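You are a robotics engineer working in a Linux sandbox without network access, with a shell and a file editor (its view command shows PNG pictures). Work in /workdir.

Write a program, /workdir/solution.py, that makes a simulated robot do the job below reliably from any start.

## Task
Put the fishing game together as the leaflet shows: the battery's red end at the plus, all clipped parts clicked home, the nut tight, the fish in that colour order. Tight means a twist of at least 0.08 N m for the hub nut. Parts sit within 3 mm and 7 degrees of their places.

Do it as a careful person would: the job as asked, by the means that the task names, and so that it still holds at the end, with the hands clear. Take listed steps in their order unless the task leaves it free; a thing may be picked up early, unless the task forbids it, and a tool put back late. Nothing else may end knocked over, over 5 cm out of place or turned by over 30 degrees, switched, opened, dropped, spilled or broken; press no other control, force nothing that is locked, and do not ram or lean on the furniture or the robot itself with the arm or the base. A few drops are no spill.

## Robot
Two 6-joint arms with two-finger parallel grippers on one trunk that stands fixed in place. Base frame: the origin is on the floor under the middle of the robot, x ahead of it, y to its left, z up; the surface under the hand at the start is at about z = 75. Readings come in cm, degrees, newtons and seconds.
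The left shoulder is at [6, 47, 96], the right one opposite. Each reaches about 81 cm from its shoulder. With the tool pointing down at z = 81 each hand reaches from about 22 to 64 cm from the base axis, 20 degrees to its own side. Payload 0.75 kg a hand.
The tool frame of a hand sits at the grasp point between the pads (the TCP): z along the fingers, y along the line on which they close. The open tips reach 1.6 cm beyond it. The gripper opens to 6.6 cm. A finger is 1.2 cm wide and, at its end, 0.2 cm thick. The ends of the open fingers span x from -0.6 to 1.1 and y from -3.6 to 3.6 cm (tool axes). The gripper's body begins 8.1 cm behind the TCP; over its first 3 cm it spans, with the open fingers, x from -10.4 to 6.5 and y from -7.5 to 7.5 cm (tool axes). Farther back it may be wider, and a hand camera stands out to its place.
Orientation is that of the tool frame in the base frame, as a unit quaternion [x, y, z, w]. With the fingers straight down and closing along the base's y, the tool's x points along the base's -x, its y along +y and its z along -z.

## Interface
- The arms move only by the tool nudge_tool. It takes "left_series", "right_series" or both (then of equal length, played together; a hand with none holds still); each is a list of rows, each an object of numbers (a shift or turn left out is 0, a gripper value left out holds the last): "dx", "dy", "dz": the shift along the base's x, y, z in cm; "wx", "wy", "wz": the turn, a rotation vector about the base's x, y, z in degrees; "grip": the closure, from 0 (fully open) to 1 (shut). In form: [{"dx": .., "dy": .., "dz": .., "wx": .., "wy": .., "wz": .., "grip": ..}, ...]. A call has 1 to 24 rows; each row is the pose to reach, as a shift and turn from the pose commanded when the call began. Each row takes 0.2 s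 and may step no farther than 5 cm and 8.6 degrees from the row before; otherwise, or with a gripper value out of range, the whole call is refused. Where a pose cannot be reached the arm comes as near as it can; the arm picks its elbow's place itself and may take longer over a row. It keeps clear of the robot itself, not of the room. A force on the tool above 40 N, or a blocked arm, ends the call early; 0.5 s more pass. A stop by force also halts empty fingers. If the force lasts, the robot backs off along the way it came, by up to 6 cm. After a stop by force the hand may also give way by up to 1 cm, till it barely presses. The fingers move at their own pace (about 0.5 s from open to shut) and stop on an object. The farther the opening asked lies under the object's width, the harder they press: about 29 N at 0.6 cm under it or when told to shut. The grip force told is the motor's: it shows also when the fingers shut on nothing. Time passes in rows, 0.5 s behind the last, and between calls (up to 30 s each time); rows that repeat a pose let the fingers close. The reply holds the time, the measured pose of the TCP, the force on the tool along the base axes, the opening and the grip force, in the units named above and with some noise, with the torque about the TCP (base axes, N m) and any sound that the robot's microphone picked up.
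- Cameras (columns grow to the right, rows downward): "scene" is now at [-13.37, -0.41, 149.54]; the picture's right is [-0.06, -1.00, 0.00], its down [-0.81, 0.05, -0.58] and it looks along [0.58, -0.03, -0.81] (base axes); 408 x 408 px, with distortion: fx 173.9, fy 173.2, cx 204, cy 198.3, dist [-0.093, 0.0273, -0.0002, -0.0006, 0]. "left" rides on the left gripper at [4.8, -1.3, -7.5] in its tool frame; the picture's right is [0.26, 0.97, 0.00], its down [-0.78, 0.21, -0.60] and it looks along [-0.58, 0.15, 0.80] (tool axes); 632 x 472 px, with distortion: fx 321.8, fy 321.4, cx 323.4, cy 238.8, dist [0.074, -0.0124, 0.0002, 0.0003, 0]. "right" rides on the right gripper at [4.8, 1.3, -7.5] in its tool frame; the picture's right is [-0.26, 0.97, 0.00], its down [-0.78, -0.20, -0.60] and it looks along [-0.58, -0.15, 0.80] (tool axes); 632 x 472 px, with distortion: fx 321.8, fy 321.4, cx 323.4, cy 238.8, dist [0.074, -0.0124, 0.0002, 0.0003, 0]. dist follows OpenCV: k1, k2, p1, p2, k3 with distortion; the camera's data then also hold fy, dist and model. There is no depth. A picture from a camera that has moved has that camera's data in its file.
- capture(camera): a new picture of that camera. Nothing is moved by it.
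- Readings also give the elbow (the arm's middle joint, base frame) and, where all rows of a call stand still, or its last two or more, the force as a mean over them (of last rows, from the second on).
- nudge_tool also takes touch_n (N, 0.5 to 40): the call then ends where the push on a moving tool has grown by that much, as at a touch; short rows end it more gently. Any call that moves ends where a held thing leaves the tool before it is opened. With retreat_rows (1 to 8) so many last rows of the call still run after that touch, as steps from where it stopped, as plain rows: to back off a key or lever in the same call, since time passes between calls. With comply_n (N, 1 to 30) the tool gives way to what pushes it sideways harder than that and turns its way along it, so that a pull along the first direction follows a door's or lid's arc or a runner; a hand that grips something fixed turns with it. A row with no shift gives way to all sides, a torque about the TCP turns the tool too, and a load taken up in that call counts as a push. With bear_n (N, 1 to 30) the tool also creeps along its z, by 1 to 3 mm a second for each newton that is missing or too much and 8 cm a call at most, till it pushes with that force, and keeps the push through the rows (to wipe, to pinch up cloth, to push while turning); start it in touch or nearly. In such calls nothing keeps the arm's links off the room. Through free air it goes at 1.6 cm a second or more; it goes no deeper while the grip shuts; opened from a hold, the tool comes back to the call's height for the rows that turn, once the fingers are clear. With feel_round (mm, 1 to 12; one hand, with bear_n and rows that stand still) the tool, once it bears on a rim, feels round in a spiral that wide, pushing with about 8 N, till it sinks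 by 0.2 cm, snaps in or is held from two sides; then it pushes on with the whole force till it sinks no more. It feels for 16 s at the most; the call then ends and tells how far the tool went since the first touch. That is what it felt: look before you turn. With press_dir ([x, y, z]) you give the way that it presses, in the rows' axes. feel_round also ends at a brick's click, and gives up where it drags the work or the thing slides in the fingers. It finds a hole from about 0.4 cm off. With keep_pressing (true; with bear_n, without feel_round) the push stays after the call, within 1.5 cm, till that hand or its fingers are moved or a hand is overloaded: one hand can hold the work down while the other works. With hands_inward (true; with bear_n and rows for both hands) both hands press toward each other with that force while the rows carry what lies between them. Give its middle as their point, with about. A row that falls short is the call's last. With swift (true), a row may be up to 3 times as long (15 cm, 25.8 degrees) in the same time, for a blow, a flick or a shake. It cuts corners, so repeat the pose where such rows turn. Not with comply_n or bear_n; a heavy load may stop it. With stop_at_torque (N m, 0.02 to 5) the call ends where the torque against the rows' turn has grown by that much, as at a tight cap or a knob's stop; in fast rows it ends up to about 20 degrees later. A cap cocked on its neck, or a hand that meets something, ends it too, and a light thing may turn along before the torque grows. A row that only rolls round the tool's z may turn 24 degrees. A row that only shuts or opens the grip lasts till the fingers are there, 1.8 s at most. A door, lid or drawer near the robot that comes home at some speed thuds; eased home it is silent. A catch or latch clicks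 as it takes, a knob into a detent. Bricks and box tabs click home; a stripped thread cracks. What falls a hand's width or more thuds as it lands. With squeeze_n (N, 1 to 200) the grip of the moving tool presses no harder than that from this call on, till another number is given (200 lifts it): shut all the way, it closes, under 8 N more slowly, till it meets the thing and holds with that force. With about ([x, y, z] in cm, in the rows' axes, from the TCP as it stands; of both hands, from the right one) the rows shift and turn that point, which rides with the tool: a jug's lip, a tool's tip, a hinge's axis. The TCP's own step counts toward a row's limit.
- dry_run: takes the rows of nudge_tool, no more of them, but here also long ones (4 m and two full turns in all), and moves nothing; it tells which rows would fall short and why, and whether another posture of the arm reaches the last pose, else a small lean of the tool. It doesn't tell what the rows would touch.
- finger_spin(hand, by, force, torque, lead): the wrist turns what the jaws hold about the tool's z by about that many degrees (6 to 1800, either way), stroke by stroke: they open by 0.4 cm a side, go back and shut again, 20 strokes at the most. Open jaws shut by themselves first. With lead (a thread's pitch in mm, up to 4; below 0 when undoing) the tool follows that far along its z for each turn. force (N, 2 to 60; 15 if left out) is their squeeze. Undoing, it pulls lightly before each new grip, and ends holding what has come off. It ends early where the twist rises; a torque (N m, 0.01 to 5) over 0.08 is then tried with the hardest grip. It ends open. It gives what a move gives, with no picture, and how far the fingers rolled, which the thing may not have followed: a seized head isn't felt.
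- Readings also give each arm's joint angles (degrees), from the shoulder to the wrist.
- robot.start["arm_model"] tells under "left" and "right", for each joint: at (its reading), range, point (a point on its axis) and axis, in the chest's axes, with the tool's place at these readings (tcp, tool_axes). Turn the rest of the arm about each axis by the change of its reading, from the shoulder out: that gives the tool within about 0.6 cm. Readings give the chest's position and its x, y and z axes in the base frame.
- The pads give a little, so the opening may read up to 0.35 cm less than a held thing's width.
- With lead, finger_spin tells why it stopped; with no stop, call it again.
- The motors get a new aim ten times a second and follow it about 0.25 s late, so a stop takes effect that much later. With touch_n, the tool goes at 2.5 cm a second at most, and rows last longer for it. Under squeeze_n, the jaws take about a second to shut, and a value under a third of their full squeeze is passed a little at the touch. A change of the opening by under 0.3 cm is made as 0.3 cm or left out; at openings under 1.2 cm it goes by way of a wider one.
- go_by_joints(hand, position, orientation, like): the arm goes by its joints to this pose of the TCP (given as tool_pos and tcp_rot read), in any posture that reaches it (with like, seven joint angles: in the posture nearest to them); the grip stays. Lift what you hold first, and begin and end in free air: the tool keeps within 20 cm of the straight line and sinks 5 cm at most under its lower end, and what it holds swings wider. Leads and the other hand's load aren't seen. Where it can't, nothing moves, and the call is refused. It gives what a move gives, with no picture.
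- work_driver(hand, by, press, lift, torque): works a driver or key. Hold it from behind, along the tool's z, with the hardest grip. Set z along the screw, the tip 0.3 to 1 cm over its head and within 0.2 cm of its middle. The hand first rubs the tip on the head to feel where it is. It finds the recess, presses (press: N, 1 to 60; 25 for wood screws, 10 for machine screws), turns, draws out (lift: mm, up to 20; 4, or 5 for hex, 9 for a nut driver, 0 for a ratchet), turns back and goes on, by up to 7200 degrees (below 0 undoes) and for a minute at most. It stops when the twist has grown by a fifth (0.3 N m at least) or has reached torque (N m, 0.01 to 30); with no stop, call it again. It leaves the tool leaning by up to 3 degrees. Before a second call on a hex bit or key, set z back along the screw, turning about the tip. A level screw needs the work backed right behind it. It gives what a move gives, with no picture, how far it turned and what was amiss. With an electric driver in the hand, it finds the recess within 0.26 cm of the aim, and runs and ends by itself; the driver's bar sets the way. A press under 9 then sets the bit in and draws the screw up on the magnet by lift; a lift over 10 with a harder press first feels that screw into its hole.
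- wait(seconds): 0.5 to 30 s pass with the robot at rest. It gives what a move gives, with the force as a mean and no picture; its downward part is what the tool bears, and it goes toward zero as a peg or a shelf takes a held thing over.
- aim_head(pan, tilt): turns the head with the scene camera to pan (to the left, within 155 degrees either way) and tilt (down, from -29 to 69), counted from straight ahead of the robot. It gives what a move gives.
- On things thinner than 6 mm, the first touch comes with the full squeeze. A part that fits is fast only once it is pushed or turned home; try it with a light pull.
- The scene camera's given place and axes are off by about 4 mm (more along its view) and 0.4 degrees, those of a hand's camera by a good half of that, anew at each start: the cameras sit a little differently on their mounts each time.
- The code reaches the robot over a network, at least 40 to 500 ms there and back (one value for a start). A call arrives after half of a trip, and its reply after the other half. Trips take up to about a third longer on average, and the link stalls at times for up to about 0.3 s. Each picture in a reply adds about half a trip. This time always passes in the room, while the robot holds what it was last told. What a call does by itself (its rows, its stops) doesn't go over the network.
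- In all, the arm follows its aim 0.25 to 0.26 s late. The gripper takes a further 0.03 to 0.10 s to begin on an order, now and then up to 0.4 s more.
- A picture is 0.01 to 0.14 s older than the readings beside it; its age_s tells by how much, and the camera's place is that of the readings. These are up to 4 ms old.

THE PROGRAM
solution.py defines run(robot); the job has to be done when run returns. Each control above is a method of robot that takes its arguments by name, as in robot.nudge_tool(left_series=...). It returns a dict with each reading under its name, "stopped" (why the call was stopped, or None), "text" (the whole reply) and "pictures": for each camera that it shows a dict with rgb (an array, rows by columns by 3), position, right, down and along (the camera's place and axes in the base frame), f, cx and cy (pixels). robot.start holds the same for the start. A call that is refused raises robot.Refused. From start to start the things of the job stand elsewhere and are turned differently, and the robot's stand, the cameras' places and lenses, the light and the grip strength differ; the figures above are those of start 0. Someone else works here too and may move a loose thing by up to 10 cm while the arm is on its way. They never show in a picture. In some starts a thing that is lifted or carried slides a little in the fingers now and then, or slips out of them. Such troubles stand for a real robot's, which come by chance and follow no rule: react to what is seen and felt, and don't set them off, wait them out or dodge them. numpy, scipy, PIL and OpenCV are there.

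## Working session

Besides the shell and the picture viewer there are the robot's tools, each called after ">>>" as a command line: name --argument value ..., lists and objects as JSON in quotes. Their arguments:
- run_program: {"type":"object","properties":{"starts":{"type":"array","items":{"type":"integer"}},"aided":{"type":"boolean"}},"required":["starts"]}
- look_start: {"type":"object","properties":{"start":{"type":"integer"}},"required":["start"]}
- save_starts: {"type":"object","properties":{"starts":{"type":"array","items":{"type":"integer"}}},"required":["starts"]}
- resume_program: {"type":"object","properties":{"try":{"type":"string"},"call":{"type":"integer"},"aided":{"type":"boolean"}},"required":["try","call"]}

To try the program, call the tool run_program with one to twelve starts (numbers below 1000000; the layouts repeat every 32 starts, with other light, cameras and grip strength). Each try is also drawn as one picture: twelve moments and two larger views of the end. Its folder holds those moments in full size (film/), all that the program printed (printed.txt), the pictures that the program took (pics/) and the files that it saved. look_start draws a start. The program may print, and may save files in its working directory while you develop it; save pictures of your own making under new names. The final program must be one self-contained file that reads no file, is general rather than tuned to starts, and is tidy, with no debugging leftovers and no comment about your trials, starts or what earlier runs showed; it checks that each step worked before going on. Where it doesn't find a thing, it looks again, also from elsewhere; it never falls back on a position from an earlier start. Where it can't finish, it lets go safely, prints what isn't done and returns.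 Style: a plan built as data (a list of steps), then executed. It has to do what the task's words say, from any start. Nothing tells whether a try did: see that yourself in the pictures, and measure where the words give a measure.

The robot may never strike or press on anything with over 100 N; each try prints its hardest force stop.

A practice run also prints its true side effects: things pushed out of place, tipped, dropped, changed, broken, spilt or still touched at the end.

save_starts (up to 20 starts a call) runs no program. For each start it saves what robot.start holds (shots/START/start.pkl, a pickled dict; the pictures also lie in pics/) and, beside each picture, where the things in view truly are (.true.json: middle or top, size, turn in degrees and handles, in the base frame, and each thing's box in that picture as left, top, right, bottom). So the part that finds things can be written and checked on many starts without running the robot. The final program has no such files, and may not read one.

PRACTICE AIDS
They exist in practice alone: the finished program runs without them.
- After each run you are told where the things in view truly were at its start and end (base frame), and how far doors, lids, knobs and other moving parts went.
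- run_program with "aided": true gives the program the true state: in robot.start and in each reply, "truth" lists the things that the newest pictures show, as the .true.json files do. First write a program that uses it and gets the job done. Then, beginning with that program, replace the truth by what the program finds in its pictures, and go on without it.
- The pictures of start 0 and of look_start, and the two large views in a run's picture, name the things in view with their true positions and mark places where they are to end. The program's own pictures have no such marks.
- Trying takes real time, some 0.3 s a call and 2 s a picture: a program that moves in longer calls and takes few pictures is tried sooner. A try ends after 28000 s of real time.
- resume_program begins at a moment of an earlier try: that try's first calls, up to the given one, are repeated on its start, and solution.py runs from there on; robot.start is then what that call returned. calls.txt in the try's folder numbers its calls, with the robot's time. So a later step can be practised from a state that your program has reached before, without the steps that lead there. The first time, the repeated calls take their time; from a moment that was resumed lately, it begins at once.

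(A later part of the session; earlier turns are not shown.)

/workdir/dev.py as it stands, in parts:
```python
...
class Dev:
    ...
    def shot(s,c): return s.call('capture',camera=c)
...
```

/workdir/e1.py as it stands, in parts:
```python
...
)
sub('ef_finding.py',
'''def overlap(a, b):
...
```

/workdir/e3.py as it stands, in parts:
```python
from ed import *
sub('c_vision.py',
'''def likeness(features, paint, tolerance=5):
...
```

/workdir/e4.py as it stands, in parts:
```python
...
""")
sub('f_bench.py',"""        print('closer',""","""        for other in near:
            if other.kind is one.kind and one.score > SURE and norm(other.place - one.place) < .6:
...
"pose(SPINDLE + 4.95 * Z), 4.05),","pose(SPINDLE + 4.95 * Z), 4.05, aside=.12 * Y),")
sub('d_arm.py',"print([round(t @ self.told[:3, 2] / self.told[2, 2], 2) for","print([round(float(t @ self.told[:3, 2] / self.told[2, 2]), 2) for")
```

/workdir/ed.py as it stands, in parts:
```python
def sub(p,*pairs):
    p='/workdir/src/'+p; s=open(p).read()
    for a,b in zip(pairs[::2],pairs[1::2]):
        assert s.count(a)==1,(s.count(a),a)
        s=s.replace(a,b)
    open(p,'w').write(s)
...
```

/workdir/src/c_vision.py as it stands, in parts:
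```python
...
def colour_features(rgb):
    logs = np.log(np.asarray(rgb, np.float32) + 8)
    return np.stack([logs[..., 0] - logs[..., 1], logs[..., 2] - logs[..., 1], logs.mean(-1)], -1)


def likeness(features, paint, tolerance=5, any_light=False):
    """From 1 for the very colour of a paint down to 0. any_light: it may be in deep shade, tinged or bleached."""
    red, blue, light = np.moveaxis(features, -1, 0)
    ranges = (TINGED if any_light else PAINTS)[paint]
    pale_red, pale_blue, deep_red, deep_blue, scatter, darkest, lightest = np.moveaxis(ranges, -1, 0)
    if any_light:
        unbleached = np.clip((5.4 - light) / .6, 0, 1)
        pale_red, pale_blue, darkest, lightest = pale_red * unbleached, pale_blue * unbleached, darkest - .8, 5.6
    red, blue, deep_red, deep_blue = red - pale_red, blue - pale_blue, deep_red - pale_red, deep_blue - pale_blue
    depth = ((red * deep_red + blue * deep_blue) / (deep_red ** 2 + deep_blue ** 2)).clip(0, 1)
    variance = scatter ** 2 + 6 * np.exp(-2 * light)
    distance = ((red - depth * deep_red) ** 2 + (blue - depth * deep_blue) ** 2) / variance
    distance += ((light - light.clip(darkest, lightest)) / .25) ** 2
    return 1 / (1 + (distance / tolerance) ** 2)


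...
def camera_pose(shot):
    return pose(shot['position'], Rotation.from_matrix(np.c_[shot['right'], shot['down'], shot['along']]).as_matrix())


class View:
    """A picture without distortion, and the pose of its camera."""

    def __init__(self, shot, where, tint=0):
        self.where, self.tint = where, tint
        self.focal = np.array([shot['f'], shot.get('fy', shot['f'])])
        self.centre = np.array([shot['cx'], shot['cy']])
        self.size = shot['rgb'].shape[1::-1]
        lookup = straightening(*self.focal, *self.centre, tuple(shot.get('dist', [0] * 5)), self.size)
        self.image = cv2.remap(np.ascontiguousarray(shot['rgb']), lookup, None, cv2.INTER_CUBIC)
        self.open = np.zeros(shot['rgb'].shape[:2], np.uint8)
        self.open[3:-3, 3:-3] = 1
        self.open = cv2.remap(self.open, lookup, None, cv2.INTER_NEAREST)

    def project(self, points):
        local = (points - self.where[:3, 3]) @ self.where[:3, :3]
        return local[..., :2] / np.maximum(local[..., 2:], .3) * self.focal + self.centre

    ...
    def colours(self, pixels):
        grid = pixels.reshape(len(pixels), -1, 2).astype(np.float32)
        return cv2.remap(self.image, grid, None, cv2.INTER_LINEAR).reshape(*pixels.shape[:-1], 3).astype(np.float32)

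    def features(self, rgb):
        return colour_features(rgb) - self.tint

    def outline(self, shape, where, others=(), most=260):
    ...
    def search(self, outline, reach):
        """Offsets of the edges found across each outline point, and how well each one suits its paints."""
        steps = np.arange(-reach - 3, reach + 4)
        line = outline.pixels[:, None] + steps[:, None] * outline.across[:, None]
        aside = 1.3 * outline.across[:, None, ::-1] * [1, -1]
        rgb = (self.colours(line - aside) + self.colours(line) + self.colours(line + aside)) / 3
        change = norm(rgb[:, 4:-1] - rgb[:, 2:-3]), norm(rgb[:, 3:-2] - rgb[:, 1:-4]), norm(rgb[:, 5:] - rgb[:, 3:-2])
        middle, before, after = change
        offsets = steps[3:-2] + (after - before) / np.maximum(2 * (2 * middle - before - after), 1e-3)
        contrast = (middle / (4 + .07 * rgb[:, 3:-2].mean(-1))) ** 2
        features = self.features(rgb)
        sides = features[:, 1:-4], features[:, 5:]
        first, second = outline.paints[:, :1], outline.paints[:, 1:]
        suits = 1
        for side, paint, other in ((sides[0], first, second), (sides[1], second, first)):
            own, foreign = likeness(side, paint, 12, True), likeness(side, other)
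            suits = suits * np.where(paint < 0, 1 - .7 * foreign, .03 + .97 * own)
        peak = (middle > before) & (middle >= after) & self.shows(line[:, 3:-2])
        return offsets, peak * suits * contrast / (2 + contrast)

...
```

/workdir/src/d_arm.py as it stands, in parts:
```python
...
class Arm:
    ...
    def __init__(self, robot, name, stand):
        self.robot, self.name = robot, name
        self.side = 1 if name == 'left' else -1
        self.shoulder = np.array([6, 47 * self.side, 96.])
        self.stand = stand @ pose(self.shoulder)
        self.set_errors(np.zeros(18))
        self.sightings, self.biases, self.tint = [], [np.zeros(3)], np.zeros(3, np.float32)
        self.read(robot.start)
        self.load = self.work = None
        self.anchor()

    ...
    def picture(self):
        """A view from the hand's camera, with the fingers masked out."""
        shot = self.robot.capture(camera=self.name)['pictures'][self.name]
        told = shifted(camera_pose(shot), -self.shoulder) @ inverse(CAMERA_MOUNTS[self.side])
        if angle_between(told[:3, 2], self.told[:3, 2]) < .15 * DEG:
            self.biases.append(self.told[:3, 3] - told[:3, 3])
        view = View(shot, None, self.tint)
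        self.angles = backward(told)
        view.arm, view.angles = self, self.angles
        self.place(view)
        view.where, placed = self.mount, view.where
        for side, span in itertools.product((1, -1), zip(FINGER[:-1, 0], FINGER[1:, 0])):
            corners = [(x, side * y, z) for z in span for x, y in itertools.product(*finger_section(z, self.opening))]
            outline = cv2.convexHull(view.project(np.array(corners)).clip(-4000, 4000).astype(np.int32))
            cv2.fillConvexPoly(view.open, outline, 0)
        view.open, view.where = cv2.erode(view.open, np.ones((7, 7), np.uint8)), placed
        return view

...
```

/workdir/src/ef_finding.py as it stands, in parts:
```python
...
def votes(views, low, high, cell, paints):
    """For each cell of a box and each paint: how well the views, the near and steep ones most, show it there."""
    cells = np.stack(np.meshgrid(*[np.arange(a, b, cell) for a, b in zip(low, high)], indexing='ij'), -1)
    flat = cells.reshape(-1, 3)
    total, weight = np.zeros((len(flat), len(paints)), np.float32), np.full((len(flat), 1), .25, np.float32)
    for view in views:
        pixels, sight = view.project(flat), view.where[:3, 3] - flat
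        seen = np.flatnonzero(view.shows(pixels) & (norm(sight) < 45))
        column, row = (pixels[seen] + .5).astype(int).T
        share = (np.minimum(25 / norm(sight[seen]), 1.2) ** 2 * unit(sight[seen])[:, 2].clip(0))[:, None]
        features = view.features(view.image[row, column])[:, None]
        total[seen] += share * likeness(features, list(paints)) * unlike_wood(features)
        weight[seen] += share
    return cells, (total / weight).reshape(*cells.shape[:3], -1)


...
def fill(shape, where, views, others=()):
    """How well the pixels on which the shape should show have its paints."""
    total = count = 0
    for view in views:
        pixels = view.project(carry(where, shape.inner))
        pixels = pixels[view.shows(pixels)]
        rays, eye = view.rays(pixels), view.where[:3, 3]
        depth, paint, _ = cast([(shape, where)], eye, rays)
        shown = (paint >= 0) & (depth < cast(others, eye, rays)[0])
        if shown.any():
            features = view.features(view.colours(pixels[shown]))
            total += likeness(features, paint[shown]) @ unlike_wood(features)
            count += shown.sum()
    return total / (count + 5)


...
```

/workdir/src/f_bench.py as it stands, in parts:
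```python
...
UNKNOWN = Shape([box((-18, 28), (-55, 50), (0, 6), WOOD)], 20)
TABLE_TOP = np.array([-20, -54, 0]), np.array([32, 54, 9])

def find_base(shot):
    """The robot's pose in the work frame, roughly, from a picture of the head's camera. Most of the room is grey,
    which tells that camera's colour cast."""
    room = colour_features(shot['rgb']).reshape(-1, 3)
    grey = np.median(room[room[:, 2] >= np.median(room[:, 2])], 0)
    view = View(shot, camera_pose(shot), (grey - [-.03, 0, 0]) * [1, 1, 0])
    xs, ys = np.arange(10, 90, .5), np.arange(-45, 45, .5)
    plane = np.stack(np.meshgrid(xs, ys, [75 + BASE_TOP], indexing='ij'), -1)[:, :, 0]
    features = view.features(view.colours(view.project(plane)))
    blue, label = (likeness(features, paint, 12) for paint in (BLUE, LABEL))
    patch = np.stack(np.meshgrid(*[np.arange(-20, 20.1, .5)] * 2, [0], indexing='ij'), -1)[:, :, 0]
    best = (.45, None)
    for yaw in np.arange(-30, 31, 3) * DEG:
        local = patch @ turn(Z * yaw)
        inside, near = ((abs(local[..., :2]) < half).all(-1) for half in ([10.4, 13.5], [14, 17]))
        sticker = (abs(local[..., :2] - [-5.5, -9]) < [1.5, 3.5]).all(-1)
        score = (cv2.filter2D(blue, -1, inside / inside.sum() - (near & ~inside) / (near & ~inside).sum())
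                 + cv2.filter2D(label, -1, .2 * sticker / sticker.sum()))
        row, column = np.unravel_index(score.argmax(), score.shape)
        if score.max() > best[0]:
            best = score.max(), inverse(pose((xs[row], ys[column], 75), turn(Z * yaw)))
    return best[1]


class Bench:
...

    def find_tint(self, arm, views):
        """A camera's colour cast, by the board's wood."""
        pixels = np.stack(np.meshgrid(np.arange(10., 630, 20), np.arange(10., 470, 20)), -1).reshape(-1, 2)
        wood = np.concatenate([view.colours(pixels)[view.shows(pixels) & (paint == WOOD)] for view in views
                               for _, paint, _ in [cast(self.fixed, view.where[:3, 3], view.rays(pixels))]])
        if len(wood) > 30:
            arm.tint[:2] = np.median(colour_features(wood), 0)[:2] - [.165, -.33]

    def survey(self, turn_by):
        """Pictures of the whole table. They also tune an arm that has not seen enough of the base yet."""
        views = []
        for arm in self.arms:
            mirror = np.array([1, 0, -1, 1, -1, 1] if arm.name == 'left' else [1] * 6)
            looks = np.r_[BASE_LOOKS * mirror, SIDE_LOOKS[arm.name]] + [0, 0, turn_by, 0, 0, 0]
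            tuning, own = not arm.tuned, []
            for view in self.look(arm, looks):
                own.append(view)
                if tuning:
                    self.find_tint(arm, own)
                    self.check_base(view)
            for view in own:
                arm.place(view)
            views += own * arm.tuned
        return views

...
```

```bash
cd /workdir; cat src/e_parts.py; cat t60.py t62.py; grep -n tint *.py | grep -v -e '^lib' -e '^final' -e '^solution'
```

```text
# ---------------------------------------------------------------- the parts, and how they can be held

Grips = namedtuple('Grips', 'tools widths costs')


def grips(*families):
    """Tool poses in a part's frame. A family: points between the pads (best first), closing line, width, leans."""
    found = []
    for points, closing, width, leans in families:
        for (rank, point), lean, sign in itertools.product(enumerate(points), leans, (1, -1)):
            approach = turn(closing * lean * DEG) @ -(X if closing[2] else Z)
            rotation = np.c_[np.cross(sign * closing, approach), sign * closing, approach]
            found.append((pose(point - rotation @ PAD, rotation), width, .4 * rank))
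    return Grips(*map(np.array, zip(*found)))


# How a part is spotted: its paints, the first being that of the patch which gives it away; how far along its z that
# patch lies, and its radius; the tilts (in degrees) at which it lies; how far it may lean; how many guesses to keep
# for each of these; and changes of pose that leave its bulk much the same.
Marks = namedtuple('Marks', 'paints middle radius lies leans guesses twins')


def turns_about(axis, degrees, point=np.zeros(3)):
    rotations = about(axis, np.array(degrees) * DEG)
    return pose(point - rotations @ point, rotations)


ITSELF, END_FOR_END = turns_about(1, [0]), turns_about(1, [0, 180])
UPRIGHT, LYING = 0 * Y, 90 * Y


class Kind:
    """A sort of part. fold: how many turns about its z leave it alike, 0 for a round part; rests: the tilts at which
    it can be set down."""

    def __init__(self, name, shape, fold, rests, marks, grips):
        self.name, self.shape, self.fold, self.marks, self.grips = name, shape, fold, marks, grips
        self.round, self.mark = not fold, marks.middle * Z
        self.span = norm(shape.corners - self.mark).max()
        self.turns = turns_about(2, [0] if fold else np.arange(0, 360, 7.5))
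        self.rests = [self.resting(turn(tilt * DEG)) for tilt in rests]
        self.points = shape.points[::len(shape.points) // 150 + 1]

    def resting(self, rotation):
        """Its pose on level ground, where the first two of its solids bear it."""
        return pose(-Z * min((solid.corners @ rotation[2]).min() for solid in self.shape.solids[:2]), rotation)

    def plain(self, where):
        """Of the poses that look the same, a round part's with its y level, another's that is turned least."""
        axis = where[:3, 2]
        if self.fold:
            alike = where @ turns_about(2, range(0, 360, 360 // self.fold))
            return alike[alike[:, 0, 0].argmax()]
        if abs(axis[2]) > .995:
            return where
        level = unit(np.cross(Z, axis))
        return pose(where[:3, 3], np.c_[np.cross(level, axis), level, axis])

    def unlikeness(self, poses, other):
        """The angle by which poses differ from another."""
        return angle_between(poses[..., :3, 2], other[:3, 2]) if self.round else norm(gap(poses, other)[..., 3:])


ANY_LEAN, HALF_LEANS, SIDE_LEANS = range(-180, 180, 10), range(0, 181, 10), range(40, 141, 10)
KINDS = {kind.name: kind for kind in [
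    Kind('battery', BATTERY, 0, [LYING], Marks((RED, BLACK), 1.65, .8, [LYING], 40, 1, ITSELF),
         grips(([0 * Z], Y, 1.4, SIDE_LEANS))),
    Kind('motor', MOTOR, 1, [UPRIGHT, LYING, -LYING],
         Marks((STEEL, CREAM), -.45, 1.4, [UPRIGHT, 162 * X], 180, 2, turns_about(1, [0, 90, 180, 270], -.455 * Z)),
         grips(([(0, .5, -.3), (0, .9, -.1)], X, 2.2, ANY_LEAN), ([(0, 0, -.55), (0, 0, -.3)], Y, 4, ANY_LEAN))),
    Kind('cog', COG, 0, [UPRIGHT, LYING], Marks((ORANGE,), -.15, 1, [UPRIGHT, 86 * Y], 180, 1, END_FOR_END),
         grips(([-.2 * Z, -.05 * Z, .1 * Z, -.4 * Z], Y, 2.4, HALF_LEANS), ([0 * Z], Z, 1.2, [0]))),
    Kind('housing', HOUSING, 1, [UPRIGHT, 90 * X],
         Marks((GREEN, LIME), 0, 3, [UPRIGHT, 180 * X, 90 * X], 45, 3, turns_about(2, [0, 180])),
         grips(([(0, 0, .1), (0, 0, .5), (0, 1.4, .2), (0, -1.4, .2)], X, 5.9, ANY_LEAN))),
    Kind('turntable', TURNTABLE, 9, [UPRIGHT],
         Marks((TEAL,), -.6, 7, [UPRIGHT], 25, 1, turns_about(2, range(0, 40, 8))),
         grips(*[([.8 * Z], heading(a * DEG), 3.2, range(0, 51, 10)) for a in range(0, 360, 15)])),
    Kind('nut', NUT, 0, [UPRIGHT, LYING], Marks((WHITE,), .1, 1.2, [UPRIGHT, 86 * Y], 180, 1, END_FOR_END),
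         grips(([.2 * Z, .4 * Z], Y, 2.6, HALF_LEANS), ([0 * Z], Z, 1.4, [0]))),
    *[Kind(f'{name} fish', fish_shape(paint), 0, [UPRIGHT, LYING],
           Marks((paint,), .3, 1.3, [UPRIGHT, 86 * Y], 180, 1, END_FOR_END),
           grips(([.6 * Z, 1.1 * Z], Y, 2.6, HALF_LEANS), ([.04 * Z], Z, 3.5, [0])))
      for name, paint in (('red', RED), ('yellow', YELLOW), ('white', WHITE))],
    Kind('rod', ROD, 0, [LYING],
         Marks((ORANGE,), -5.5, 1.2, [LYING], 20, 1, shifted(np.eye(4), np.outer([-1, 0, 1], Z))),
         grips(([-5.35 * Z], Y, 1.2, SIDE_LEANS))),
]}


class Part:
    """One part: where it is, how well the pictures agreed with that, and the step that has put it in place."""

    def __init__(self, kind, where, score):
        self.kind, self.where, self.score = kind, where, score
        self.placed, self.clicked = None, False

    @property
    def body(self):
        return self.kind.shape, self.where

    @property
    def place(self):
        return self.where[:3, 3]


# ---------------------------------------------------------------- choosing arm, grip and way

Leg = namedtuple('Leg', 'arm grip tool width stop')
REGRIP_COST, TIP_ROOM = 4, .12


def opened(width, play):
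    return min(width + 2 * play, WIDEST)


def way_out(tool):
    """Upward, as nearly as the pads allow."""
    return unit(Z - tool[:3, 1] * tool[2, 1])


def strain(arm, tools):
    """How awkward these tool poses are for the arm; infinite where it can't take them and rise from them."""
    low, high = arm.angles_for(tools), arm.angles_for(shifted(tools, 4 * Z))
    slack = np.minimum(low - JOINT_RANGE[:, 0], JOINT_RANGE[:, 1] - low)
    cost = (np.clip(1 - slack / (np.array([20, 10, 14, 70, 20, 40]) * DEG), 0, None) ** 2).sum(-1) * 2
    return np.where(in_range(low) & in_range(high), cost, np.inf)


def holds(arms, kind, grips, where, terrain, play, least=TIP_ROOM):
    """For each arm and grip: the cost of holding a part at this pose, and the tool pose that costs least."""
    tools = kind.plain(where) @ kind.turns[:, None] @ grips.tools
    tilt, sway = angle_between(tools[..., :3, 2], -Z), abs(tools[..., 2, 1])
    costs = np.full((len(arms), *tilt.shape), np.inf)
    chosen = (tilt < 75 * DEG) & (sway < .7)
    for cost, arm in zip(costs, arms):
        cost[chosen] = strain(arm, tools[chosen])
    costs += (tilt / (30 * DEG)) ** 2 + (sway / .4) ** 2 + grips.costs
    for width in np.unique(grips.widths):
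        chosen = np.isfinite(costs).any(0) & (grips.widths == width)
        bare, fair, ample = (terrain.hand_room(tools[chosen], opened(width, play), extra) for extra in (-1, 0, 1))
        costs[:, chosen] += np.where(bare < least, np.inf, (ample < TIP_ROOM) * 1.5 + (fair < TIP_ROOM) * 6)
    best = costs.argmin(1)
    return costs.min(1).ravel(), tools[best, np.arange(best.shape[1])].reshape(-1, 4, 4)


def stopovers(kind, terrain, count=10):
    """Poses in which a part can be set down on level places of the table, the board and the base, spread far apart."""
    spots = np.stack(np.meshgrid(np.arange(-13, 12.), np.arange(-43, 44.), [0]), -1).reshape(-1, 3)
    spots[:, 2] = terrain.height(spots)
    spots = spots[abs(spots[:, 2:] - [0, BOARD_TOP, BASE_TOP]).min(1) < .08]
    footprint = np.r_[kind.points, kind.shape.inner, kind.shape.scatter(.3, .8)]
    for rest in kind.rests:
        for attitude in turns_about(2, range(0, 360, 360 if kind.round and rest[2, 2] > .99 else 30)) @ rest:
            heights = terrain.height(spots[:, None] + carry(attitude, footprint), 0)
            free = spots[(abs(heights - spots[:, 2:]) < .08).all(1)]
            apart = np.full(len(free), 7.)
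            for _ in range(count):
                if len(free) and apart.max() > 3:
                    spot = free[np.argmax(apart - .01 * norm(free - [-5.5, -3, BASE_TOP]))]
                    apart = np.minimum(apart, norm(free - spot))
                    yield shifted(attitude, spot)


def choose_leg(arms, part, goal, terrain, failed=(), lift=0):
    """How to take the part next, and where to set it down if it can't go to its goal in one grip; None if there is no
    way. Grips like those that have failed count for worse. lift: how much higher than usual to grip it."""
    kind = part.kind
    taking, tools = holds(arms, kind, kind.grips, shifted(part.where, lift * Z), terrain, .4)
    for grip in failed:
        taking += np.tile(1.5 * (norm(gap(kind.grips.tools, grip)[:, 3:]) < 25 * DEG), len(arms))
    direct = onward = 1.5 * holds(arms, kind, kind.grips, goal, terrain, .25)[0]
    if (taking + direct).min() > taking.min() + direct.min() + REGRIP_COST or np.isinf(taking + direct).all():
        stops = list(stopovers(kind, terrain))
        halting = np.array([holds(arms, kind, kind.grips, stop, terrain, .4)[0] for stop in stops] + [direct + np.inf])
        for _ in range(3):
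            by_stop = halting + (halting + onward).min(1)[:, None] + REGRIP_COST
            onward = np.minimum(direct, by_stop.min(0))
    best = (taking + onward).argmin()
    if np.isinf(taking[best] + onward[best]):
        return None
    arm, grip = divmod(best, len(kind.grips.widths))
    stop = stops[by_stop[:, best].argmin()] if onward[best] < direct[best] else None
    print('leg', kind.name, arms[arm].name, 'cost', round(taking[best], 1), round(onward[best], 1), 'tilt', round(angle_between(tools[best][:3, 2], -Z) / DEG), None if stop is None else (stop[:3, 3].round(1), stop[:3, 2].round(1)), file=LOG)
    return Leg(arms[arm], kind.grips.tools[grip], tools[best], kind.grips.widths[grip], stop)


import pickle,numpy as np,sys
from cs import dirs
from chk import load
import lib,final_v1
C=pickle.load(open('v/centres.pkl','rb')); rng=np.random.default_rng(1)
for mod in (final_v1,lib):
  for cast in (0,1):
    out=[]
    for n,d in dirs().items():
        s=load(f'{d}/pics/000_scene.png')
        if cast:
            r=np.random.default_rng(n); a=r.uniform(0,6.28); g=np.exp(np.array([.28*np.cos(a),0,.28*np.sin(a)])+r.uniform(-.3,.2))
            s['rgb']=np.clip(s['rgb']*g,0,255).astype(np.uint8)
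        st=mod.find_base(s)
        out.append((n,np.nan,np.nan) if st is None else (n,np.linalg.norm(mod.inverse(st)[:2,3]-C[n%32]),abs(mod.turn_vector(st[:3,:3])[2])/mod.DEG))
    o=np.array(out); print(mod.__name__,cast,'none',np.isnan(o[:,1]).sum(),'err',np.nanpercentile(o[:,1],[50,95,100]).round(1),'yaw',np.nanpercentile(o[:,2],[50,95,100]).round(1),o[o[:,1]>2.2].round(1).tolist()[:8])
"""tuning and spotting on recorded surveys, with made-up colour casts on all cameras"""
import sys,glob,numpy as np,time,rec,importlib
import final,final_v1
np.set_printoptions(precision=2,suppress=True,linewidth=200)
def survey(mod,run,cast):
    R=rec.Replay(run); un=rec.unpack
    def unpack(r):
        r=un(r)
        for c,p in (r.get('pictures') or {}).items():
            if c!='scene': p['rgb']=np.clip(p['rgb']*np.exp([cast[0],0,cast[1]]),0,255).astype(np.uint8)
        return r
    rec.unpack=unpack
    try:
        W=[mod.KINDS[s.part] for s in mod.PLAN if s.action is not mod.Job.tighten]
        b=mod.Bench(R,W); t0=time.process_time(); V=b.survey(0); dt=time.process_time()-t0
    finally: rec.unpack=un
    F=mod.pick(mod.sightings(W,V,*mod.TABLE_TOP,b.fixed,[]),W,[],.15) if V else []
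    return b,V,F,dt
for run in sys.argv[1:]:
    b0,V0,F0,dt=survey(final_v1,run,(0,0)); print(run,len(F0),'sure',sum(f.score>.45 for f in F0),f'{dt:.1f}s',[a.tint[:2] for a in b0.arms],flush=True)
    for cast in ((0,0),(-.3,.22),(.25,-.2)):
        for mod in (final_v1,final)[cast==(0,0):]:
            b,V,F,dt=survey(mod,run,cast)
            d=max([np.linalg.norm((v.where@np.linalg.inv(w.where))[:3,3]) for v,w in zip(V,V0)]) if len(V)==len(V0) else -1
            good=sum(any(f.kind.name==g.kind.name and np.linalg.norm(f.place-g.place)<.3 for g in F0) for f in F)
            print('  ',cast,mod.__name__,[len(a.sightings) for a in b.arms],f'dev {d:.3f} found {good}/{len(F)} sure',sum(f.score>.45 for f in F),f'{dt:.1f}s',[a.tint[:2] for a in b.arms],flush=True)
dev_run.py:35:    def vs(V): return [(v.n,v.where,np.array(v.tint),cv2.imencode('.png',v.open)[1]) for v in V]
ih.py:14:        arm=[a for a in job.arms if a.name==h][0]; job.parts=R.parts(x['parts']); part=job.parts[x['part']]; v0=R.views(x)[0]; arm.tint=v0.tint
snap.py:11:        for n,where,tint,mask in x['views']:
snap.py:12:            _,k,r=s.L[n]; v=View(rec.unpack(r)['pictures'][k['camera']],where,tint); v.open=cv2.imdecode(mask,0); v.n=n; out.append(v)
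t18.py:13:            c=rgb[ok&(paint==p)]; S[s,i,v.arm.name,p]=((c[::len(c)//400+1]+8.)*np.exp([-v.tint[0],0,-v.tint[1]])-8).clip(0)
t43.py:7:    px=v.project(p.place+[[0,0,1.7],[.9,0,1.78],[-.9,0,1.78],[0,.9,1.78],[0,-.9,1.78]]); print(v.colours(px).round(), v.features(v.colours(px)).round(2), v.tint)
t62.py:20:    b0,V0,F0,dt=survey(final_v1,run,(0,0)); print(run,len(F0),'sure',sum(f.score>.45 for f in F0),f'{dt:.1f}s',[a.tint[:2] for a in b0.arms],flush=True)
t62.py:26:            print('  ',cast,mod.__name__,[len(a.sightings) for a in b.arms],f'dev {d:.3f} found {good}/{len(F)} sure',sum(f.score>.45 for f in F),f'{dt:.1f}s',[a.tint[:2] for a in b.arms],flush=True)
tools.py:52:    if not hasattr(b.arms[0],'tint'):
tools.py:53:        for a in b.arms: a.tint=np.zeros(3,np.float32)
tools.py:54:        for v in b.views: v.tint=v.arm.tint
tools.py:55:        for a in b.arms: b.find_tint(a,[v for v in b.views if v.arm is a])
```

```bash
cd /workdir; cat src/b_shapes.py | head -150; cat snap.py dev_run.py rec.py wrapper.py build.py ed.py; ls runs | tail -30
```

```text
# ---------------------------------------------------------------- the things, in cm
# The work frame has its origin on the table under the middle of the blue base, x away from the robot and z up.

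WOOD, BLUE, LABEL, RED, YELLOW, WHITE, ORANGE, GREEN, LIME, TEAL, CREAM, STEEL, BLACK, MOUTH, HOLLOW, TABLE = range(16)
BOARD_TOP, BAY_FLOOR, BASE_TOP, TABLE_EDGE = 1.4, 2.05, 3.4, -18
SPINDLE = np.array([0, 3.8, 0])
POND_HOLES = 6 * heading((np.arange(9) * 40 - 90) * DEG)


def rounded_box(low, high, radius, paint):
    ball = ring_points([(radius * np.sin(a), radius * np.cos(a)) for a in np.arange(-90, 91, 30) * DEG], sides=12)
    inner = itertools.product(*zip(np.add(low, radius), np.subtract(high, radius)))
    return Solid(np.concatenate([ball + corner for corner in inner]).round(6), paint)


def block(x, y, half_x, half_y, zs, paint):
    return box((x - half_x, x + half_x), (y - half_y, y + half_y), zs, paint)


def base_wing(side):
    arc = 3 * heading(np.linspace(0, 90, 9) * DEG)[:, :2] + [7.37, 10.47]
    outline = np.r_[arc, arc * [1, -1], [[2.69, 13.47], [2.69, -13.47]]]
    return Solid([(side * x, y, z) for x, y in outline for z in (BOARD_TOP, BASE_TOP)], BLUE)


def rod_clips(x):
    for y, inner, outer, floor in ((-8.7, .65, .92, 4.0), (-4.3, .65, .92, 4.0), (5.8, .31, .55, 4.3)):
        yield block(x, y, inner, .3, (BASE_TOP, floor), BLUE)
        for side in (-1, 1):
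            yield box((x + side * inner, x + side * outer), (y - .3, y + .3), (BASE_TOP, 4.9), BLUE)


BASE = Shape([
    base_wing(1), base_wing(-1),
    box((-2.69, 2.69), (-4.47, 13.47), (BOARD_TOP, BASE_TOP), BLUE),
    box((-2.69, 2.69), (-13.47, -12.8), (BOARD_TOP, BASE_TOP), BLUE),
    box((-2.69, 2.69), (-12.8, -4.47), (BOARD_TOP, BAY_FLOOR), BLUE),
    box((-6.99, -3.98), (-12.51, -5.5), (3.45, 3.46), LABEL),
    block(1.08, -11, .56, .5, (BAY_FLOOR - .01, BAY_FLOOR + .004), RED),
], spacing=.25)
FITTINGS = Shape([
    lathe([(BASE_TOP, 1.4), (3.5, 1.4)], BLUE, SPINDLE),
    lathe([(3.5, .39), (6.3, .39)], BLUE, SPINDLE),
    lathe([(6.3, .3), (7.6, .3)], STEEL, SPINDLE),
    *rod_clips(-9.2), *rod_clips(9.2),
    *[block(x, y, .25, .25, (BAY_FLOOR, 3.7), BLUE) for x in (-2.42, 2.42) for y in (-5.2, -12.55)],
    *[block(x, y, .2, .15, (BAY_FLOOR, 3.1), BLUE) for x in (-1.9, 1.9) for y in (-10.1, -11.9)],
    *[block(0, y, 1.35, .1, (BAY_FLOOR, 2.4), BLUE) for y in (-4.65, -8.95)],
    *[block(x, y, .1, .4, (BAY_FLOOR, 2.4), BLUE) for x in (-1.25, 1.25) for y in (-5.15, -8.45)],
    block(5.5, -9.3, .5, 1.1, (BASE_TOP, 3.42), BLACK), block(5.5, -8.7, .35, .35, (BASE_TOP, 3.9), WHITE),
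])
BOARD = Shape([
    box((-15.3, 13.7), (-35.5, 35.5), (0, BOARD_TOP), WOOD), box((TABLE_EDGE, 42), (-62, 62), (-3, 0), TABLE),
    *[block(x, y, .55, 1, (BOARD_TOP, 2.4), WOOD) for x in (-11, 11) for y in (-8.5, 8.5)],
    *[block(0, y, 1, .55, (BOARD_TOP, 2.4), WOOD) for y in (-14.1, 14.1)],
    box((.5, 12.7), (-31.9, -17.3), (BOARD_TOP, 2.2), WOOD),
    *[block(x, y, .9, .25, (BOARD_TOP, 2.5), WOOD) for x in (-10, -13.6) for y in (-18.3, -28.2, -32.5)],
    *[block(x, 25, .25, 1, (BOARD_TOP, 2.6), WOOD) for x in (-8.3, -11.85)],
    lathe([(BOARD_TOP, .34), (2.55, .34)], WOOD, (4, 25.5, 0), sides=12),
], spacing=.5)

# Room kept free for the leaflet, for the toys behind the board and for the switch.
CLUTTER = Shape([
    Solid([(x, y, z) for x, z in ((15.5, 0), (23, 26), (42, 26), (42, 0)) for y in (16.5, 62)], WHITE),
    box((15, 30), (-13, 1), (0, 9), GREEN), lathe([(0, 4.6), (2, 4.6), (3.3, 3.6)], HOLLOW, (22.9, -19.8, 0)),
    box((29, 42), (-55, 17), (0, 11), HOLLOW), block(5.5, -9.1, .8, 1.4, (0, 4.3), HOLLOW),
], spacing=5)
PLATFORM = Shape([box((-30, 18.5), (-75, 75), (79, 83.4), BLACK)], spacing=10)


def fish_shape(paint):
    return Shape([
        lathe([(-.45, .87), (0, 1.22), (.69, 1.29), (1.2, 1.26), (1.78, 1.17)], paint),
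        lathe([(-1.7, .74), (-1.55, .88), (-.45, .88)], paint),
        disc(.55, 1.78, MOUTH),
    ])


def tooth_pair(angle):
    corners = [(a * radius, b * half, z) for radius, half in ((1.31, .05), (1.07, .155))
               for a, b, z in itertools.product((-1, 1), (-1, 1), (-.6, .02))]
    return Solid(corners @ turn(Z * angle), ORANGE)


MOTOR = Shape([
    box((-1.09, 1.09), (-.37, 2), (-1.35, .44), CREAM),
    rounded_box((-.97, -1.97, -1.33), (.97, -.37, .3), .33, STEEL),
    lathe([(.44, .16), (1.35, .16)], STEEL, (0, 1.44, 0), sides=12),
])
COG = Shape([
    lathe([(-.6, 1.1), (.02, 1.1)], ORANGE), lathe([(.02, .58), (.57, .58)], ORANGE),
    *[tooth_pair(k * 22.5 * DEG) for k in range(8)], disc(.21, .57, HOLLOW), disc(.21, -.596, HOLLOW),
], spacing=.1)
NUT = Shape([
    lathe([(-.37, 1.27), (.71, 1.27)], WHITE), lathe([(-.7, .78), (-.37, .78)], WHITE),
    disc(.32, .71, HOLLOW), disc(.32, -.696, HOLLOW),
], spacing=.1)
BATTERY = Shape([lathe([(-2.45, .7), (.97, .7)], BLACK), lathe([(.97, .7), (2.32, .7)], RED)])
ROD = Shape([
    lathe([(-8.6, .6), (-2.4, .6)], ORANGE), lathe([(-2.4, .24), (7.6, .24)], ORANGE, sides=16),
    lathe([(4.1, .25), (5.7, .25)], WHITE, sides=16), lathe([(7.6, .44), (8.6, .44)], STEEL, sides=16),
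], spacing=.2)
HOUSING = Shape([
    box((-2.93, 2.93), (-4.26, 4.26), (.8, 1), GREEN), box((-2.93, 2.93), (-4.26, -4.06), (-1, 1), GREEN),
    *[block(x, 0, .1, 4.26, (-1, 1), GREEN) for x in (-2.83, 2.83)],
    *[disc(radius, 1.11, LIME, (x, y, 0)) for x, y, radius in ((.8, 1.98, 1.28), (-1.1, -.83, 1.09), (1.2, -2.62, .9))],
], spacing=.2)
TURNTABLE = Shape([
    lathe([(-.28, 7.72), (.17, 7.72)], TEAL, sides=72), lathe([(-1.4, 7.89), (-.28, 7.89)], TEAL, sides=72),
    lathe([(.17, 1.58), (1.4, 1.58)], TEAL), disc(.42, 1.4, HOLLOW),
    *[disc(.98, .17, HOLLOW, hole) for hole in POND_HOLES],
], spacing=.25)


# A finger in the tool frame, by its sections: z, from x, to x, and its two faces beyond half the opening.
FINGER = np.array([(1.6, -.15, .85, 0, .15), (-4.05, -2.15, 2.06, .5, 2.5), (-5.2, -2.6, 2.8, .5, 2.6),
                   (-7.5, -2.6, 2.8, .3, 2.6)])
PAD = np.array([.35, 0, 1.3])
WIDEST = 6.6


def finger_section(z, opening):
    x0, x1, inner, outer = (np.interp(-z, -FINGER[:, 0], column) for column in FINGER.T[1:])
    return (x0, x1), (opening / 2 + inner, opening / 2 + outer)


def lattice(xs, ys, zs, spacing):
    """Points on the faces of a box."""
    axes = [np.linspace(min(v), max(v), int(np.ceil(np.ptp(v) / spacing)) + 1) for v in (xs, ys, zs)]
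    points = np.stack(np.meshgrid(*axes), -1).reshape(-1, 3)
    spread = np.ptp(points, axis=0) > 0
    return points[(((points == points.min(0)) | (points == points.max(0))) & spread).any(1)]


@lru_cache(maxsize=None)
def hand_points(opening):
    """Points on the fingertips, on the rest of the fingers and on the hand behind them."""
    def fingers(heights, spacing):
        points = np.concatenate([lattice(*finger_section(z, opening), [z], spacing) for z in heights])
        return np.r_[points, points * [1, -1, 1]]
    body = [lattice((-2.4, 2.2), (-7.5, 7.5), (-7.5, -10), 2.5), lattice((3, 6.4), (-2.3, 2.3), (-7.4, -9), 2.4),
            lattice((-10.4, -3), (-2.2, 2.2), (-10, -14.5), 2.5), lattice((-3, 3), (-3, 3), (-12, -24), 3)]
    return (fingers((1.6, 1.3, .9, .4, -.2), .45), fingers((-1, -1.9, -2.9, -4, -5.2, -6.4), 1.3),
            np.concatenate(body))


"""offline access to what a dev run recorded"""
from tools import *
import rec
lib.LOG=sys.stdout; lib.DEBUG=lambda *a:''
class Run:
    def __init__(s,name):
        s.name=name; s.L=rec.load(name); s.S=rec.load(name,'snap.pkl')
    def of(s,tag): return [x for x in s.S if x['tag']==tag]
    def views(s,x):
        out=[]
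        for n,where,tint,mask in x['views']:
            _,k,r=s.L[n]; v=View(rec.unpack(r)['pictures'][k['camera']],where,tint); v.open=cv2.imdecode(mask,0); v.n=n; out.append(v)
        return out
    def parts(s,P):
        out=[]
        for name,where,placed,clicked,score in P:
            p=Part(KINDS[name],where,score); p.placed,p.clicked=placed,clicked; out.append(p)
        return out
    def truth(s,x):
        T={}
        for n in [v[0] for v in x.get('views',[])] or [x['n']]:
            for t in s.L[n][2].get('truth') or []:
                if t['name'] in TRUE: T[t['name'],tuple(np.round(t['centre']))]=(TRUE[t['name']],np.array(t['centre'])-x['o'],t['tilt'])
        return list(T.values())
    def job(s,x):
        class R:
            start=rec.unpack(s.L[0][2]); Refused=Trouble
            go_by_joints=staticmethod(lambda **k:s.L[0][2])
        j=Job(R,[KINDS[p[0]] for p in x['parts']]); j.parts=s.parts(x['parts'])
        for a,(e,stand,q) in zip(j.arms,x['arms']): a.stand=stand; a.set_errors(e); a.angles=q
        return j
FIXED=[(BOARD,np.eye(4)),(BASE,np.eye(4)),(FITTINGS,np.eye(4))]
"""development wrapper: logs, overlays and the truth (never fed to the program)"""
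import os,sys,pickle,time,re,traceback
os.environ['OPENBLAS_NUM_THREADS']='1'
import rec,tools,lib
from lib import *
from tools import overlay,grid,OFFS,TRUE
NAME={v:k for k,v in TRUE.items()}
ORIG=dict(picture=lib.Arm.picture,sightings=lib.sightings,fetch=lib.Hands.fetch,refit=lib.Hands.refit)
def run(robot,body=None):
    s=int(re.search(r'start(\d+)',os.getcwd())[1]); lib.LOG=open('log.txt' if not isinstance(robot,rec.Replay) else 'relog.txt','w',buffering=1); robot=rec.Recorder(robot,'rec.pkl' if not isinstance(robot,rec.Replay) else '/dev/null'); ims=[]; labs=[]; S={'o':None}
    def truth(): return robot.last.get('truth') or []
    def org():
        for t in truth():
            if t['name']=='game base': S['o']=np.r_[t['centre'][:2],75]
        return S['o'] if S['o'] is not None else tools.origin(s) if s%32 in OFFS else np.zeros(3)
    def near(name,p):
        T=[(np.round(np.array(t['centre'])-org(),1),t.get('tilt')) for t in truth() if t['name']==NAME[name]]
        if not T: return ''
        c,t=min(T,key=lambda t:norm(t[0]-p)); return f'true {c.tolist()} t{t}'
    def debug(tag,*a):
        if tag in('refit','in hand'):
            v,bodies,part=a; ims.append(overlay(v,bodies,bodies[0][1][:3,3],max(3,bodies[0][0].radius*1.2),200)); labs.append(f'{len(ims)-1} {tag}')
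            return f'#{len(ims)-1} '+near(part.kind.name,bodies[0][1][:3,3])
        if tag=='closer':
            one,V=a
            for v in V: ims.append(overlay(v,[],one.place,max(3,one.kind.span),200)); labs.append(f'{len(ims)-1} closer')
        if tag=='stock':
            for p in a[0].parts:
                if not p.placed and (p.score<.45 or p.kind.name in FICKLE or abs(p.where[2,2])<.99 and p.kind.name not in('rod','battery')): print('  stock',p.kind.name,p.place.round(2),round(angle_between(p.where[:3,2],Z)/DEG),round(p.score,2),file=lib.LOG)
            print('  missing',[k.name for k in a[0].missing()],file=lib.LOG)
        if tag=='stopped': traceback.print_exc(file=lib.LOG)
        if tag=='end' and a[0]:
            print('END',robot.time,file=lib.LOG)
    F=open('snap.pkl','wb'); J={}
    def vs(V): return [(v.n,v.where,np.array(v.tint),cv2.imencode('.png',v.open)[1]) for v in V]
    def ps(P): return [(p.kind.name,p.where,p.placed,p.clicked,p.score) for p in P]
    def snap(tag,**k): pickle.dump(dict(tag=tag,n=robot.n,time=robot.time,o=org(),**k),F); F.flush()
    O=ORIG
    def picture(self):
        v=O['picture'](self); v.n=getattr(robot._r,'n',robot.n) if isinstance(robot._r,rec.Replay) else robot.n; return v
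    def sight(wanted,views,low,high,fixed,known,*a):
        snap('sight',wanted=[k.name for k in wanted],views=vs(views),low=low,high=high,known=ps(known)); return O['sightings'](wanted,views,low,high,fixed,known,*a)
    def fetch(self,part,goal,*a):
        snap('fetch',part=self.parts.index(part),goal=goal,parts=ps(self.parts),arms=[(a.errors,a.stand,a.angles) for a in self.arms]); return O['fetch'](self,part,goal,*a)
    def refit(self,part,views,*a):
        snap('refit',part=self.parts.index(part),parts=ps(self.parts),views=vs(views),args=a); return O['refit'](self,part,views,*a)
    lib.Arm.picture,lib.sightings,lib.Hands.fetch,lib.Hands.refit=picture,sight,fetch,refit
    lib.DEBUG=debug; np.set_printoptions(precision=3,suppress=True,linewidth=200)
    try: (body or lib.run)(robot)
    except BaseException: traceback.print_exc(file=lib.LOG); raise
    finally:
        for k in range(0,len(ims),48): grid(ims[k:k+48],f'shots{k//48}.png',8,labels=labs[k:k+48])
"""development only: record and replay the robot's replies"""
import pickle,cv2,numpy as np,time,copy
def pack(r):
    r=dict(r)
    if r.get('pictures'): r['pictures']={c:{**p,'rgb':cv2.imencode('.png',np.ascontiguousarray(p['rgb']),[cv2.IMWRITE_PNG_COMPRESSION,1])[1]} for c,p in r['pictures'].items()}
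    return r
def unpack(r):
    r=dict(r)
    if r.get('pictures'): r['pictures']={c:{**p,'rgb':cv2.imdecode(p['rgb'],1)} for c,p in r['pictures'].items()}
    return r
class Recorder:
    def __init__(s,robot,name='rec.pkl'):
        s._r=robot; s.start=robot.start; s.Refused=robot.Refused; s._f=open(name,'wb'); s.n=0; s.last=robot.start; s.truth={}; s.time=0; s._put('start',{},robot.start)
    def _put(s,n,k,r):
        pickle.dump((n,k,pack(r)),s._f); s._f.flush(); s.time=r.get('time',s.time)
    def __getattr__(s,n):
        def f(**k):
            r=getattr(s._r,n)(**k); s.n+=1; s._put(n,k,r); s.last=r; return r
        return f
def load(run,name='rec.pkl'):
    f=open(f'/workdir/runs/{run}/{name}','rb'); out=[]
    try:
        while True: out.append(pickle.load(f))
    except (EOFError,pickle.UnpicklingError): return out
class End(BaseException): pass
class Replay:
    class Refused(Exception): pass
    def __init__(s,run): s.L=load(run); s.start=unpack(s.L[0][2]); s.n=0; s.time=0
    def __getattr__(s,n):
        def f(**k):
            s.n+=1
            while s.n<len(s.L) and s.L[s.n][0]!=n and n=='capture': s.n+=1
            if s.n>=len(s.L): raise End
            if s.L[s.n][0]!=n: s.n-=1; return s.last
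            r=unpack(s.L[s.n][2]); s.time=r.get('time',s.time)
            if n!='capture': s.last=r
            return r
        return f
import sys; sys.path.insert(0,'/workdir')
from dev_run import run
"""build.py : lib.py (with the development lines) and final.py (without them)"""
import glob,re,ast
s=''.join(open(f).read() for f in sorted(glob.glob('/workdir/src/*.py'))).rstrip()+'\n'
open('/workdir/lib.py','w').write(s)
L=[l for l in s.splitlines() if not re.match(r'\s*(print\(.*file=LOG\)|DEBUG\(.*\))$',l)]
f='\n'.join(L)+'\n'
assert 'LOG' not in f and 'DEBUG' not in f
tree=ast.parse(f); open('/workdir/final.py','w').write(f)
for i,l in enumerate(L):
    if len(l)>120: print('long',i+1,l)
loads={n.id for n in ast.walk(tree) if isinstance(n,ast.Name) and isinstance(n.ctx,ast.Load)}|{n.attr for n in ast.walk(tree) if isinstance(n,ast.Attribute) and isinstance(n.ctx,ast.Load)}
for n in ast.walk(tree):
    names=[n.name] if isinstance(n,(ast.FunctionDef,ast.ClassDef)) else [n.id] if isinstance(n,ast.Name) and isinstance(n.ctx,ast.Store) else [n.attr] if isinstance(n,ast.Attribute) and isinstance(n.ctx,ast.Store) else []
    for x in names:
        if x not in loads and x not in('_','__init__','run'): print('unused',x,n.lineno)
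    if isinstance(n,ast.FunctionDef):
        own={m.id for m in ast.walk(n) if isinstance(m,ast.Name) and isinstance(m.ctx,ast.Load)}
        for x in [m.id for m in ast.walk(n) if isinstance(m,ast.Name) and isinstance(m.ctx,ast.Store)]+[a.arg for a in n.args.args]:
            if x not in own and x not in('_','self'): print('unused in',n.name,x)
def sub(p,*pairs):
    p='/workdir/src/'+p; s=open(p).read()
    for a,b in zip(pairs[::2],pairs[1::2]):
        assert s.count(a)==1,(s.count(a),a)
        s=s.replace(a,b)
    open(p,'w').write(s)
def between(p,a,b,new):
    p='/workdir/src/'+p; s=open(p).read(); i=s.index(a); j=s.index(b,i) if b else len(s)
    open(p,'w').write(s[:i]+new+s[j:])
038_start25
038_start26
038_start27
038_start28
038_start29
038_start30
038_start31
039_start160
039_start161
039_start162
039_start163
039_start164
039_start165
039_start166
039_start167
039_start168
039_start169
039_start170
048_start1031
048_start1064
048_start1072
048_start1082
048_start1090
048_start1091
048_start1093
048_start1112
048_start1115
048_start1141
048_start1146
048_start164
```

```bash
cd /workdir; cp -r src src_bak_048
python3 - <<'E'
from ed import *
sub('c_vision.py',
'''    """A picture without distortion, and the pose of its camera."""

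    def __init__(self, shot, where, tint=0):
        self.where, self.tint = where, tint
''','''    """A picture without distortion, the pose of its camera, and the gains that correct its red, green and blue."""

    def __init__(self, shot, where, gains):
        self.where, self.gains = where, gains
''',
'''        return cv2.remap(self.image, grid, None, cv2.INTER_LINEAR).reshape(*pixels.shape[:-1], 3).astype(np.float32)

    def features(self, rgb):
        return colour_features(rgb) - self.tint
''','''        return cv2.remap(self.image, grid, None, cv2.INTER_LINEAR).reshape(*pixels.shape[:-1], 3) * self.gains
''',
'features = self.features(rgb)','features = colour_features(rgb)',
'''def likeness(''','''def balance(rgb, usual):
    """The gains that give these pixels the colour features that they usually have. They only ever brighten."""
    red, blue, light = usual
    chroma = np.array([red, 0, blue])
    gains = (np.exp(light + chroma - chroma.mean()) - 8) / np.maximum(np.median(rgb, 0), 1)
    return (gains / min(gains[1], 1)).astype(np.float32)


def likeness(''')
sub('ef_finding.py',
'features = view.features(view.image[row, column])[:, None]','features = colour_features(view.image[row, column] * view.gains)[:, None]',
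'features = view.features(view.colours(pixels[shown]))','features = colour_features(view.colours(pixels[shown]))')
sub('d_arm.py',
'self.sightings, self.biases, self.tint = [], [np.zeros(3)], np.zeros(3, np.float32)','self.sightings, self.biases, self.gains = [], [np.zeros(3)], np.ones(3, np.float32)',
'View(shot, None, self.tint)','View(shot, None, self.gains)')
sub('f_bench.py',
'''    room = colour_features(shot['rgb']).reshape(-1, 3)
    grey = np.median(room[room[:, 2] >= np.median(room[:, 2])], 0)
    view = View(shot, camera_pose(shot), (grey - [-.03, 0, 0]) * [1, 1, 0])
''','''    room = shot['rgb'].reshape(-1, 3)
    light = colour_features(room)[:, 2]
    view = View(shot, camera_pose(shot), balance(room[light >= np.median(light)], ROOM_COLOUR))
''',
'features = view.features(view.colours(view.project(plane)))','features = colour_features(view.colours(view.project(plane)))',
'''    def find_tint(self, arm, views):
        """A camera's colour cast, by the board's wood."""
''','''    def find_gains(self, arm, views):
        """Correct a camera's colour cast and brightness by the board's wood."""
''',
'''            arm.tint[:2] = np.median(colour_features(wood), 0)[:2] - [.165, -.33]
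''','''            arm.gains[:] = balance(wood / arm.gains, WOOD_COLOUR)
''',
'self.find_tint(arm, own)','self.find_gains(arm, own)',
'''TABLE_TOP = np''','''ROOM_COLOUR, WOOD_COLOUR = (-.03, 0, 4.85), (.165, -.33, 4.6)
TABLE_TOP = np''')
E
python3 build.py
sed -i 's/np.array(v.tint)/np.array(v.gains)/' dev_run.py
sed -n 45,60p tools.py; cat cs.py | head -30
```

```text
OFFS={0:(0,0),11:(0,0),12:(0,0),1:(0,15),13:(0,15),2:(10,0),3:(15,-5),4:(10,5),7:(10,5),5:(5,10),6:(0,5),8:(10,10),17:(10,10),9:(5,5),14:(5,5),16:(5,5),19:(5,5),21:(5,5),10:(-5,0),15:(0,-5),18:(-5,10),20:(0,10)}
def origin(s): return np.array([41.3+OFFS[s%32][0],-5+OFFS[s%32][1],75])
def survey(s):
    b,T,scene=pickle.load(open(f'/workdir/v/S{s}.pkl','rb'))
    for v in b.views: v.image=cv2.imdecode(v.image,1); v.open=cv2.imdecode(v.open,0)
    b.fixed=[(BOARD,np.eye(4)),(BASE,np.eye(4)),(FITTINGS,np.eye(4))]
    for t in T: t['p']=np.array(t['centre'])-origin(s)
    if not hasattr(b.arms[0],'tint'):
        for a in b.arms: a.tint=np.zeros(3,np.float32)
        for v in b.views: v.tint=v.arm.tint
        for a in b.arms: b.find_tint(a,[v for v in b.views if v.arm is a])
    return b,T,scene
SURVEYS=[1,2,4,5,7,8,10,13,15,16,18,20]
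def ortho(views,x,y,z,hx,hy,res=.04,ruler=1):
    """median top view; image up = +x, left = +y"""
    xs=np.arange(x+hx,x-hx,-res); ys=np.arange(y+hy,y-hy,-res); out=[]
"""colour statistics of the cameras over all saved starts"""
import glob,json,os,cv2,numpy as np,pickle
import final_v1 as S
from chk import load
def centres():
    C={}
    for d in glob.glob('shots/*'):
        n=int(d.split('/')[1])
        for c in ('scene','left','right'):
            for t in json.load(open(f'{d}/pics/000_{c}.true.json'))['things']:
                if t['name']=='game battery': C.setdefault(n%32,[]).append(np.array(t['centre'][:2])+[10,-25])
    return {k:np.median(v,0) for k,v in C.items()}
def dirs():
    D={int(d.split('/')[1]):d for d in glob.glob('shots/*')}
    for d in glob.glob('runs/03[3-9]_start*')+glob.glob('runs/04*_start*'): D.setdefault(int(d.split('start')[1]),d)
    return dict(sorted(D.items()))
if __name__=='__main__':
    C=centres(); pickle.dump(C,open('v/centres.pkl','wb')); print(len(C)); rows={}
    g=np.stack(np.meshgrid(np.arange(-7,7.1,.5),np.arange(-2,10.1,.5),[3.4]),-1).reshape(-1,3)
    w=np.stack(np.meshgrid(np.arange(-13,11.1,.5),np.r_[np.arange(16,33,.5),-np.arange(16,33,.5)],[1.4]),-1).reshape(-1,3)
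    for n,d in dirs().items():
        o=np.r_[C[n%32],75]; r=[]
        for c in ('scene','left','right'):
            s=load(f'{d}/pics/000_{c}.png'); v=S.View(s,S.camera_pose(s))
            for pts,paint in ((g,0),(w,1)):
                px=v.project(pts+o); px=px[v.shows(px)]
                f=S.colour_features(v.colours(px)) if len(px) else np.zeros((0,3))
                if paint==0: f=f[(f[:,1]-f[:,0]>.45)&(f[:,2]>3.9)]
                else: f=f[(f[:,2]>4)&(f[:,0]-f[:,1]>-.2)]
                r.append(np.median(f,0) if len(f)>30 else np.full(3,np.nan))
```

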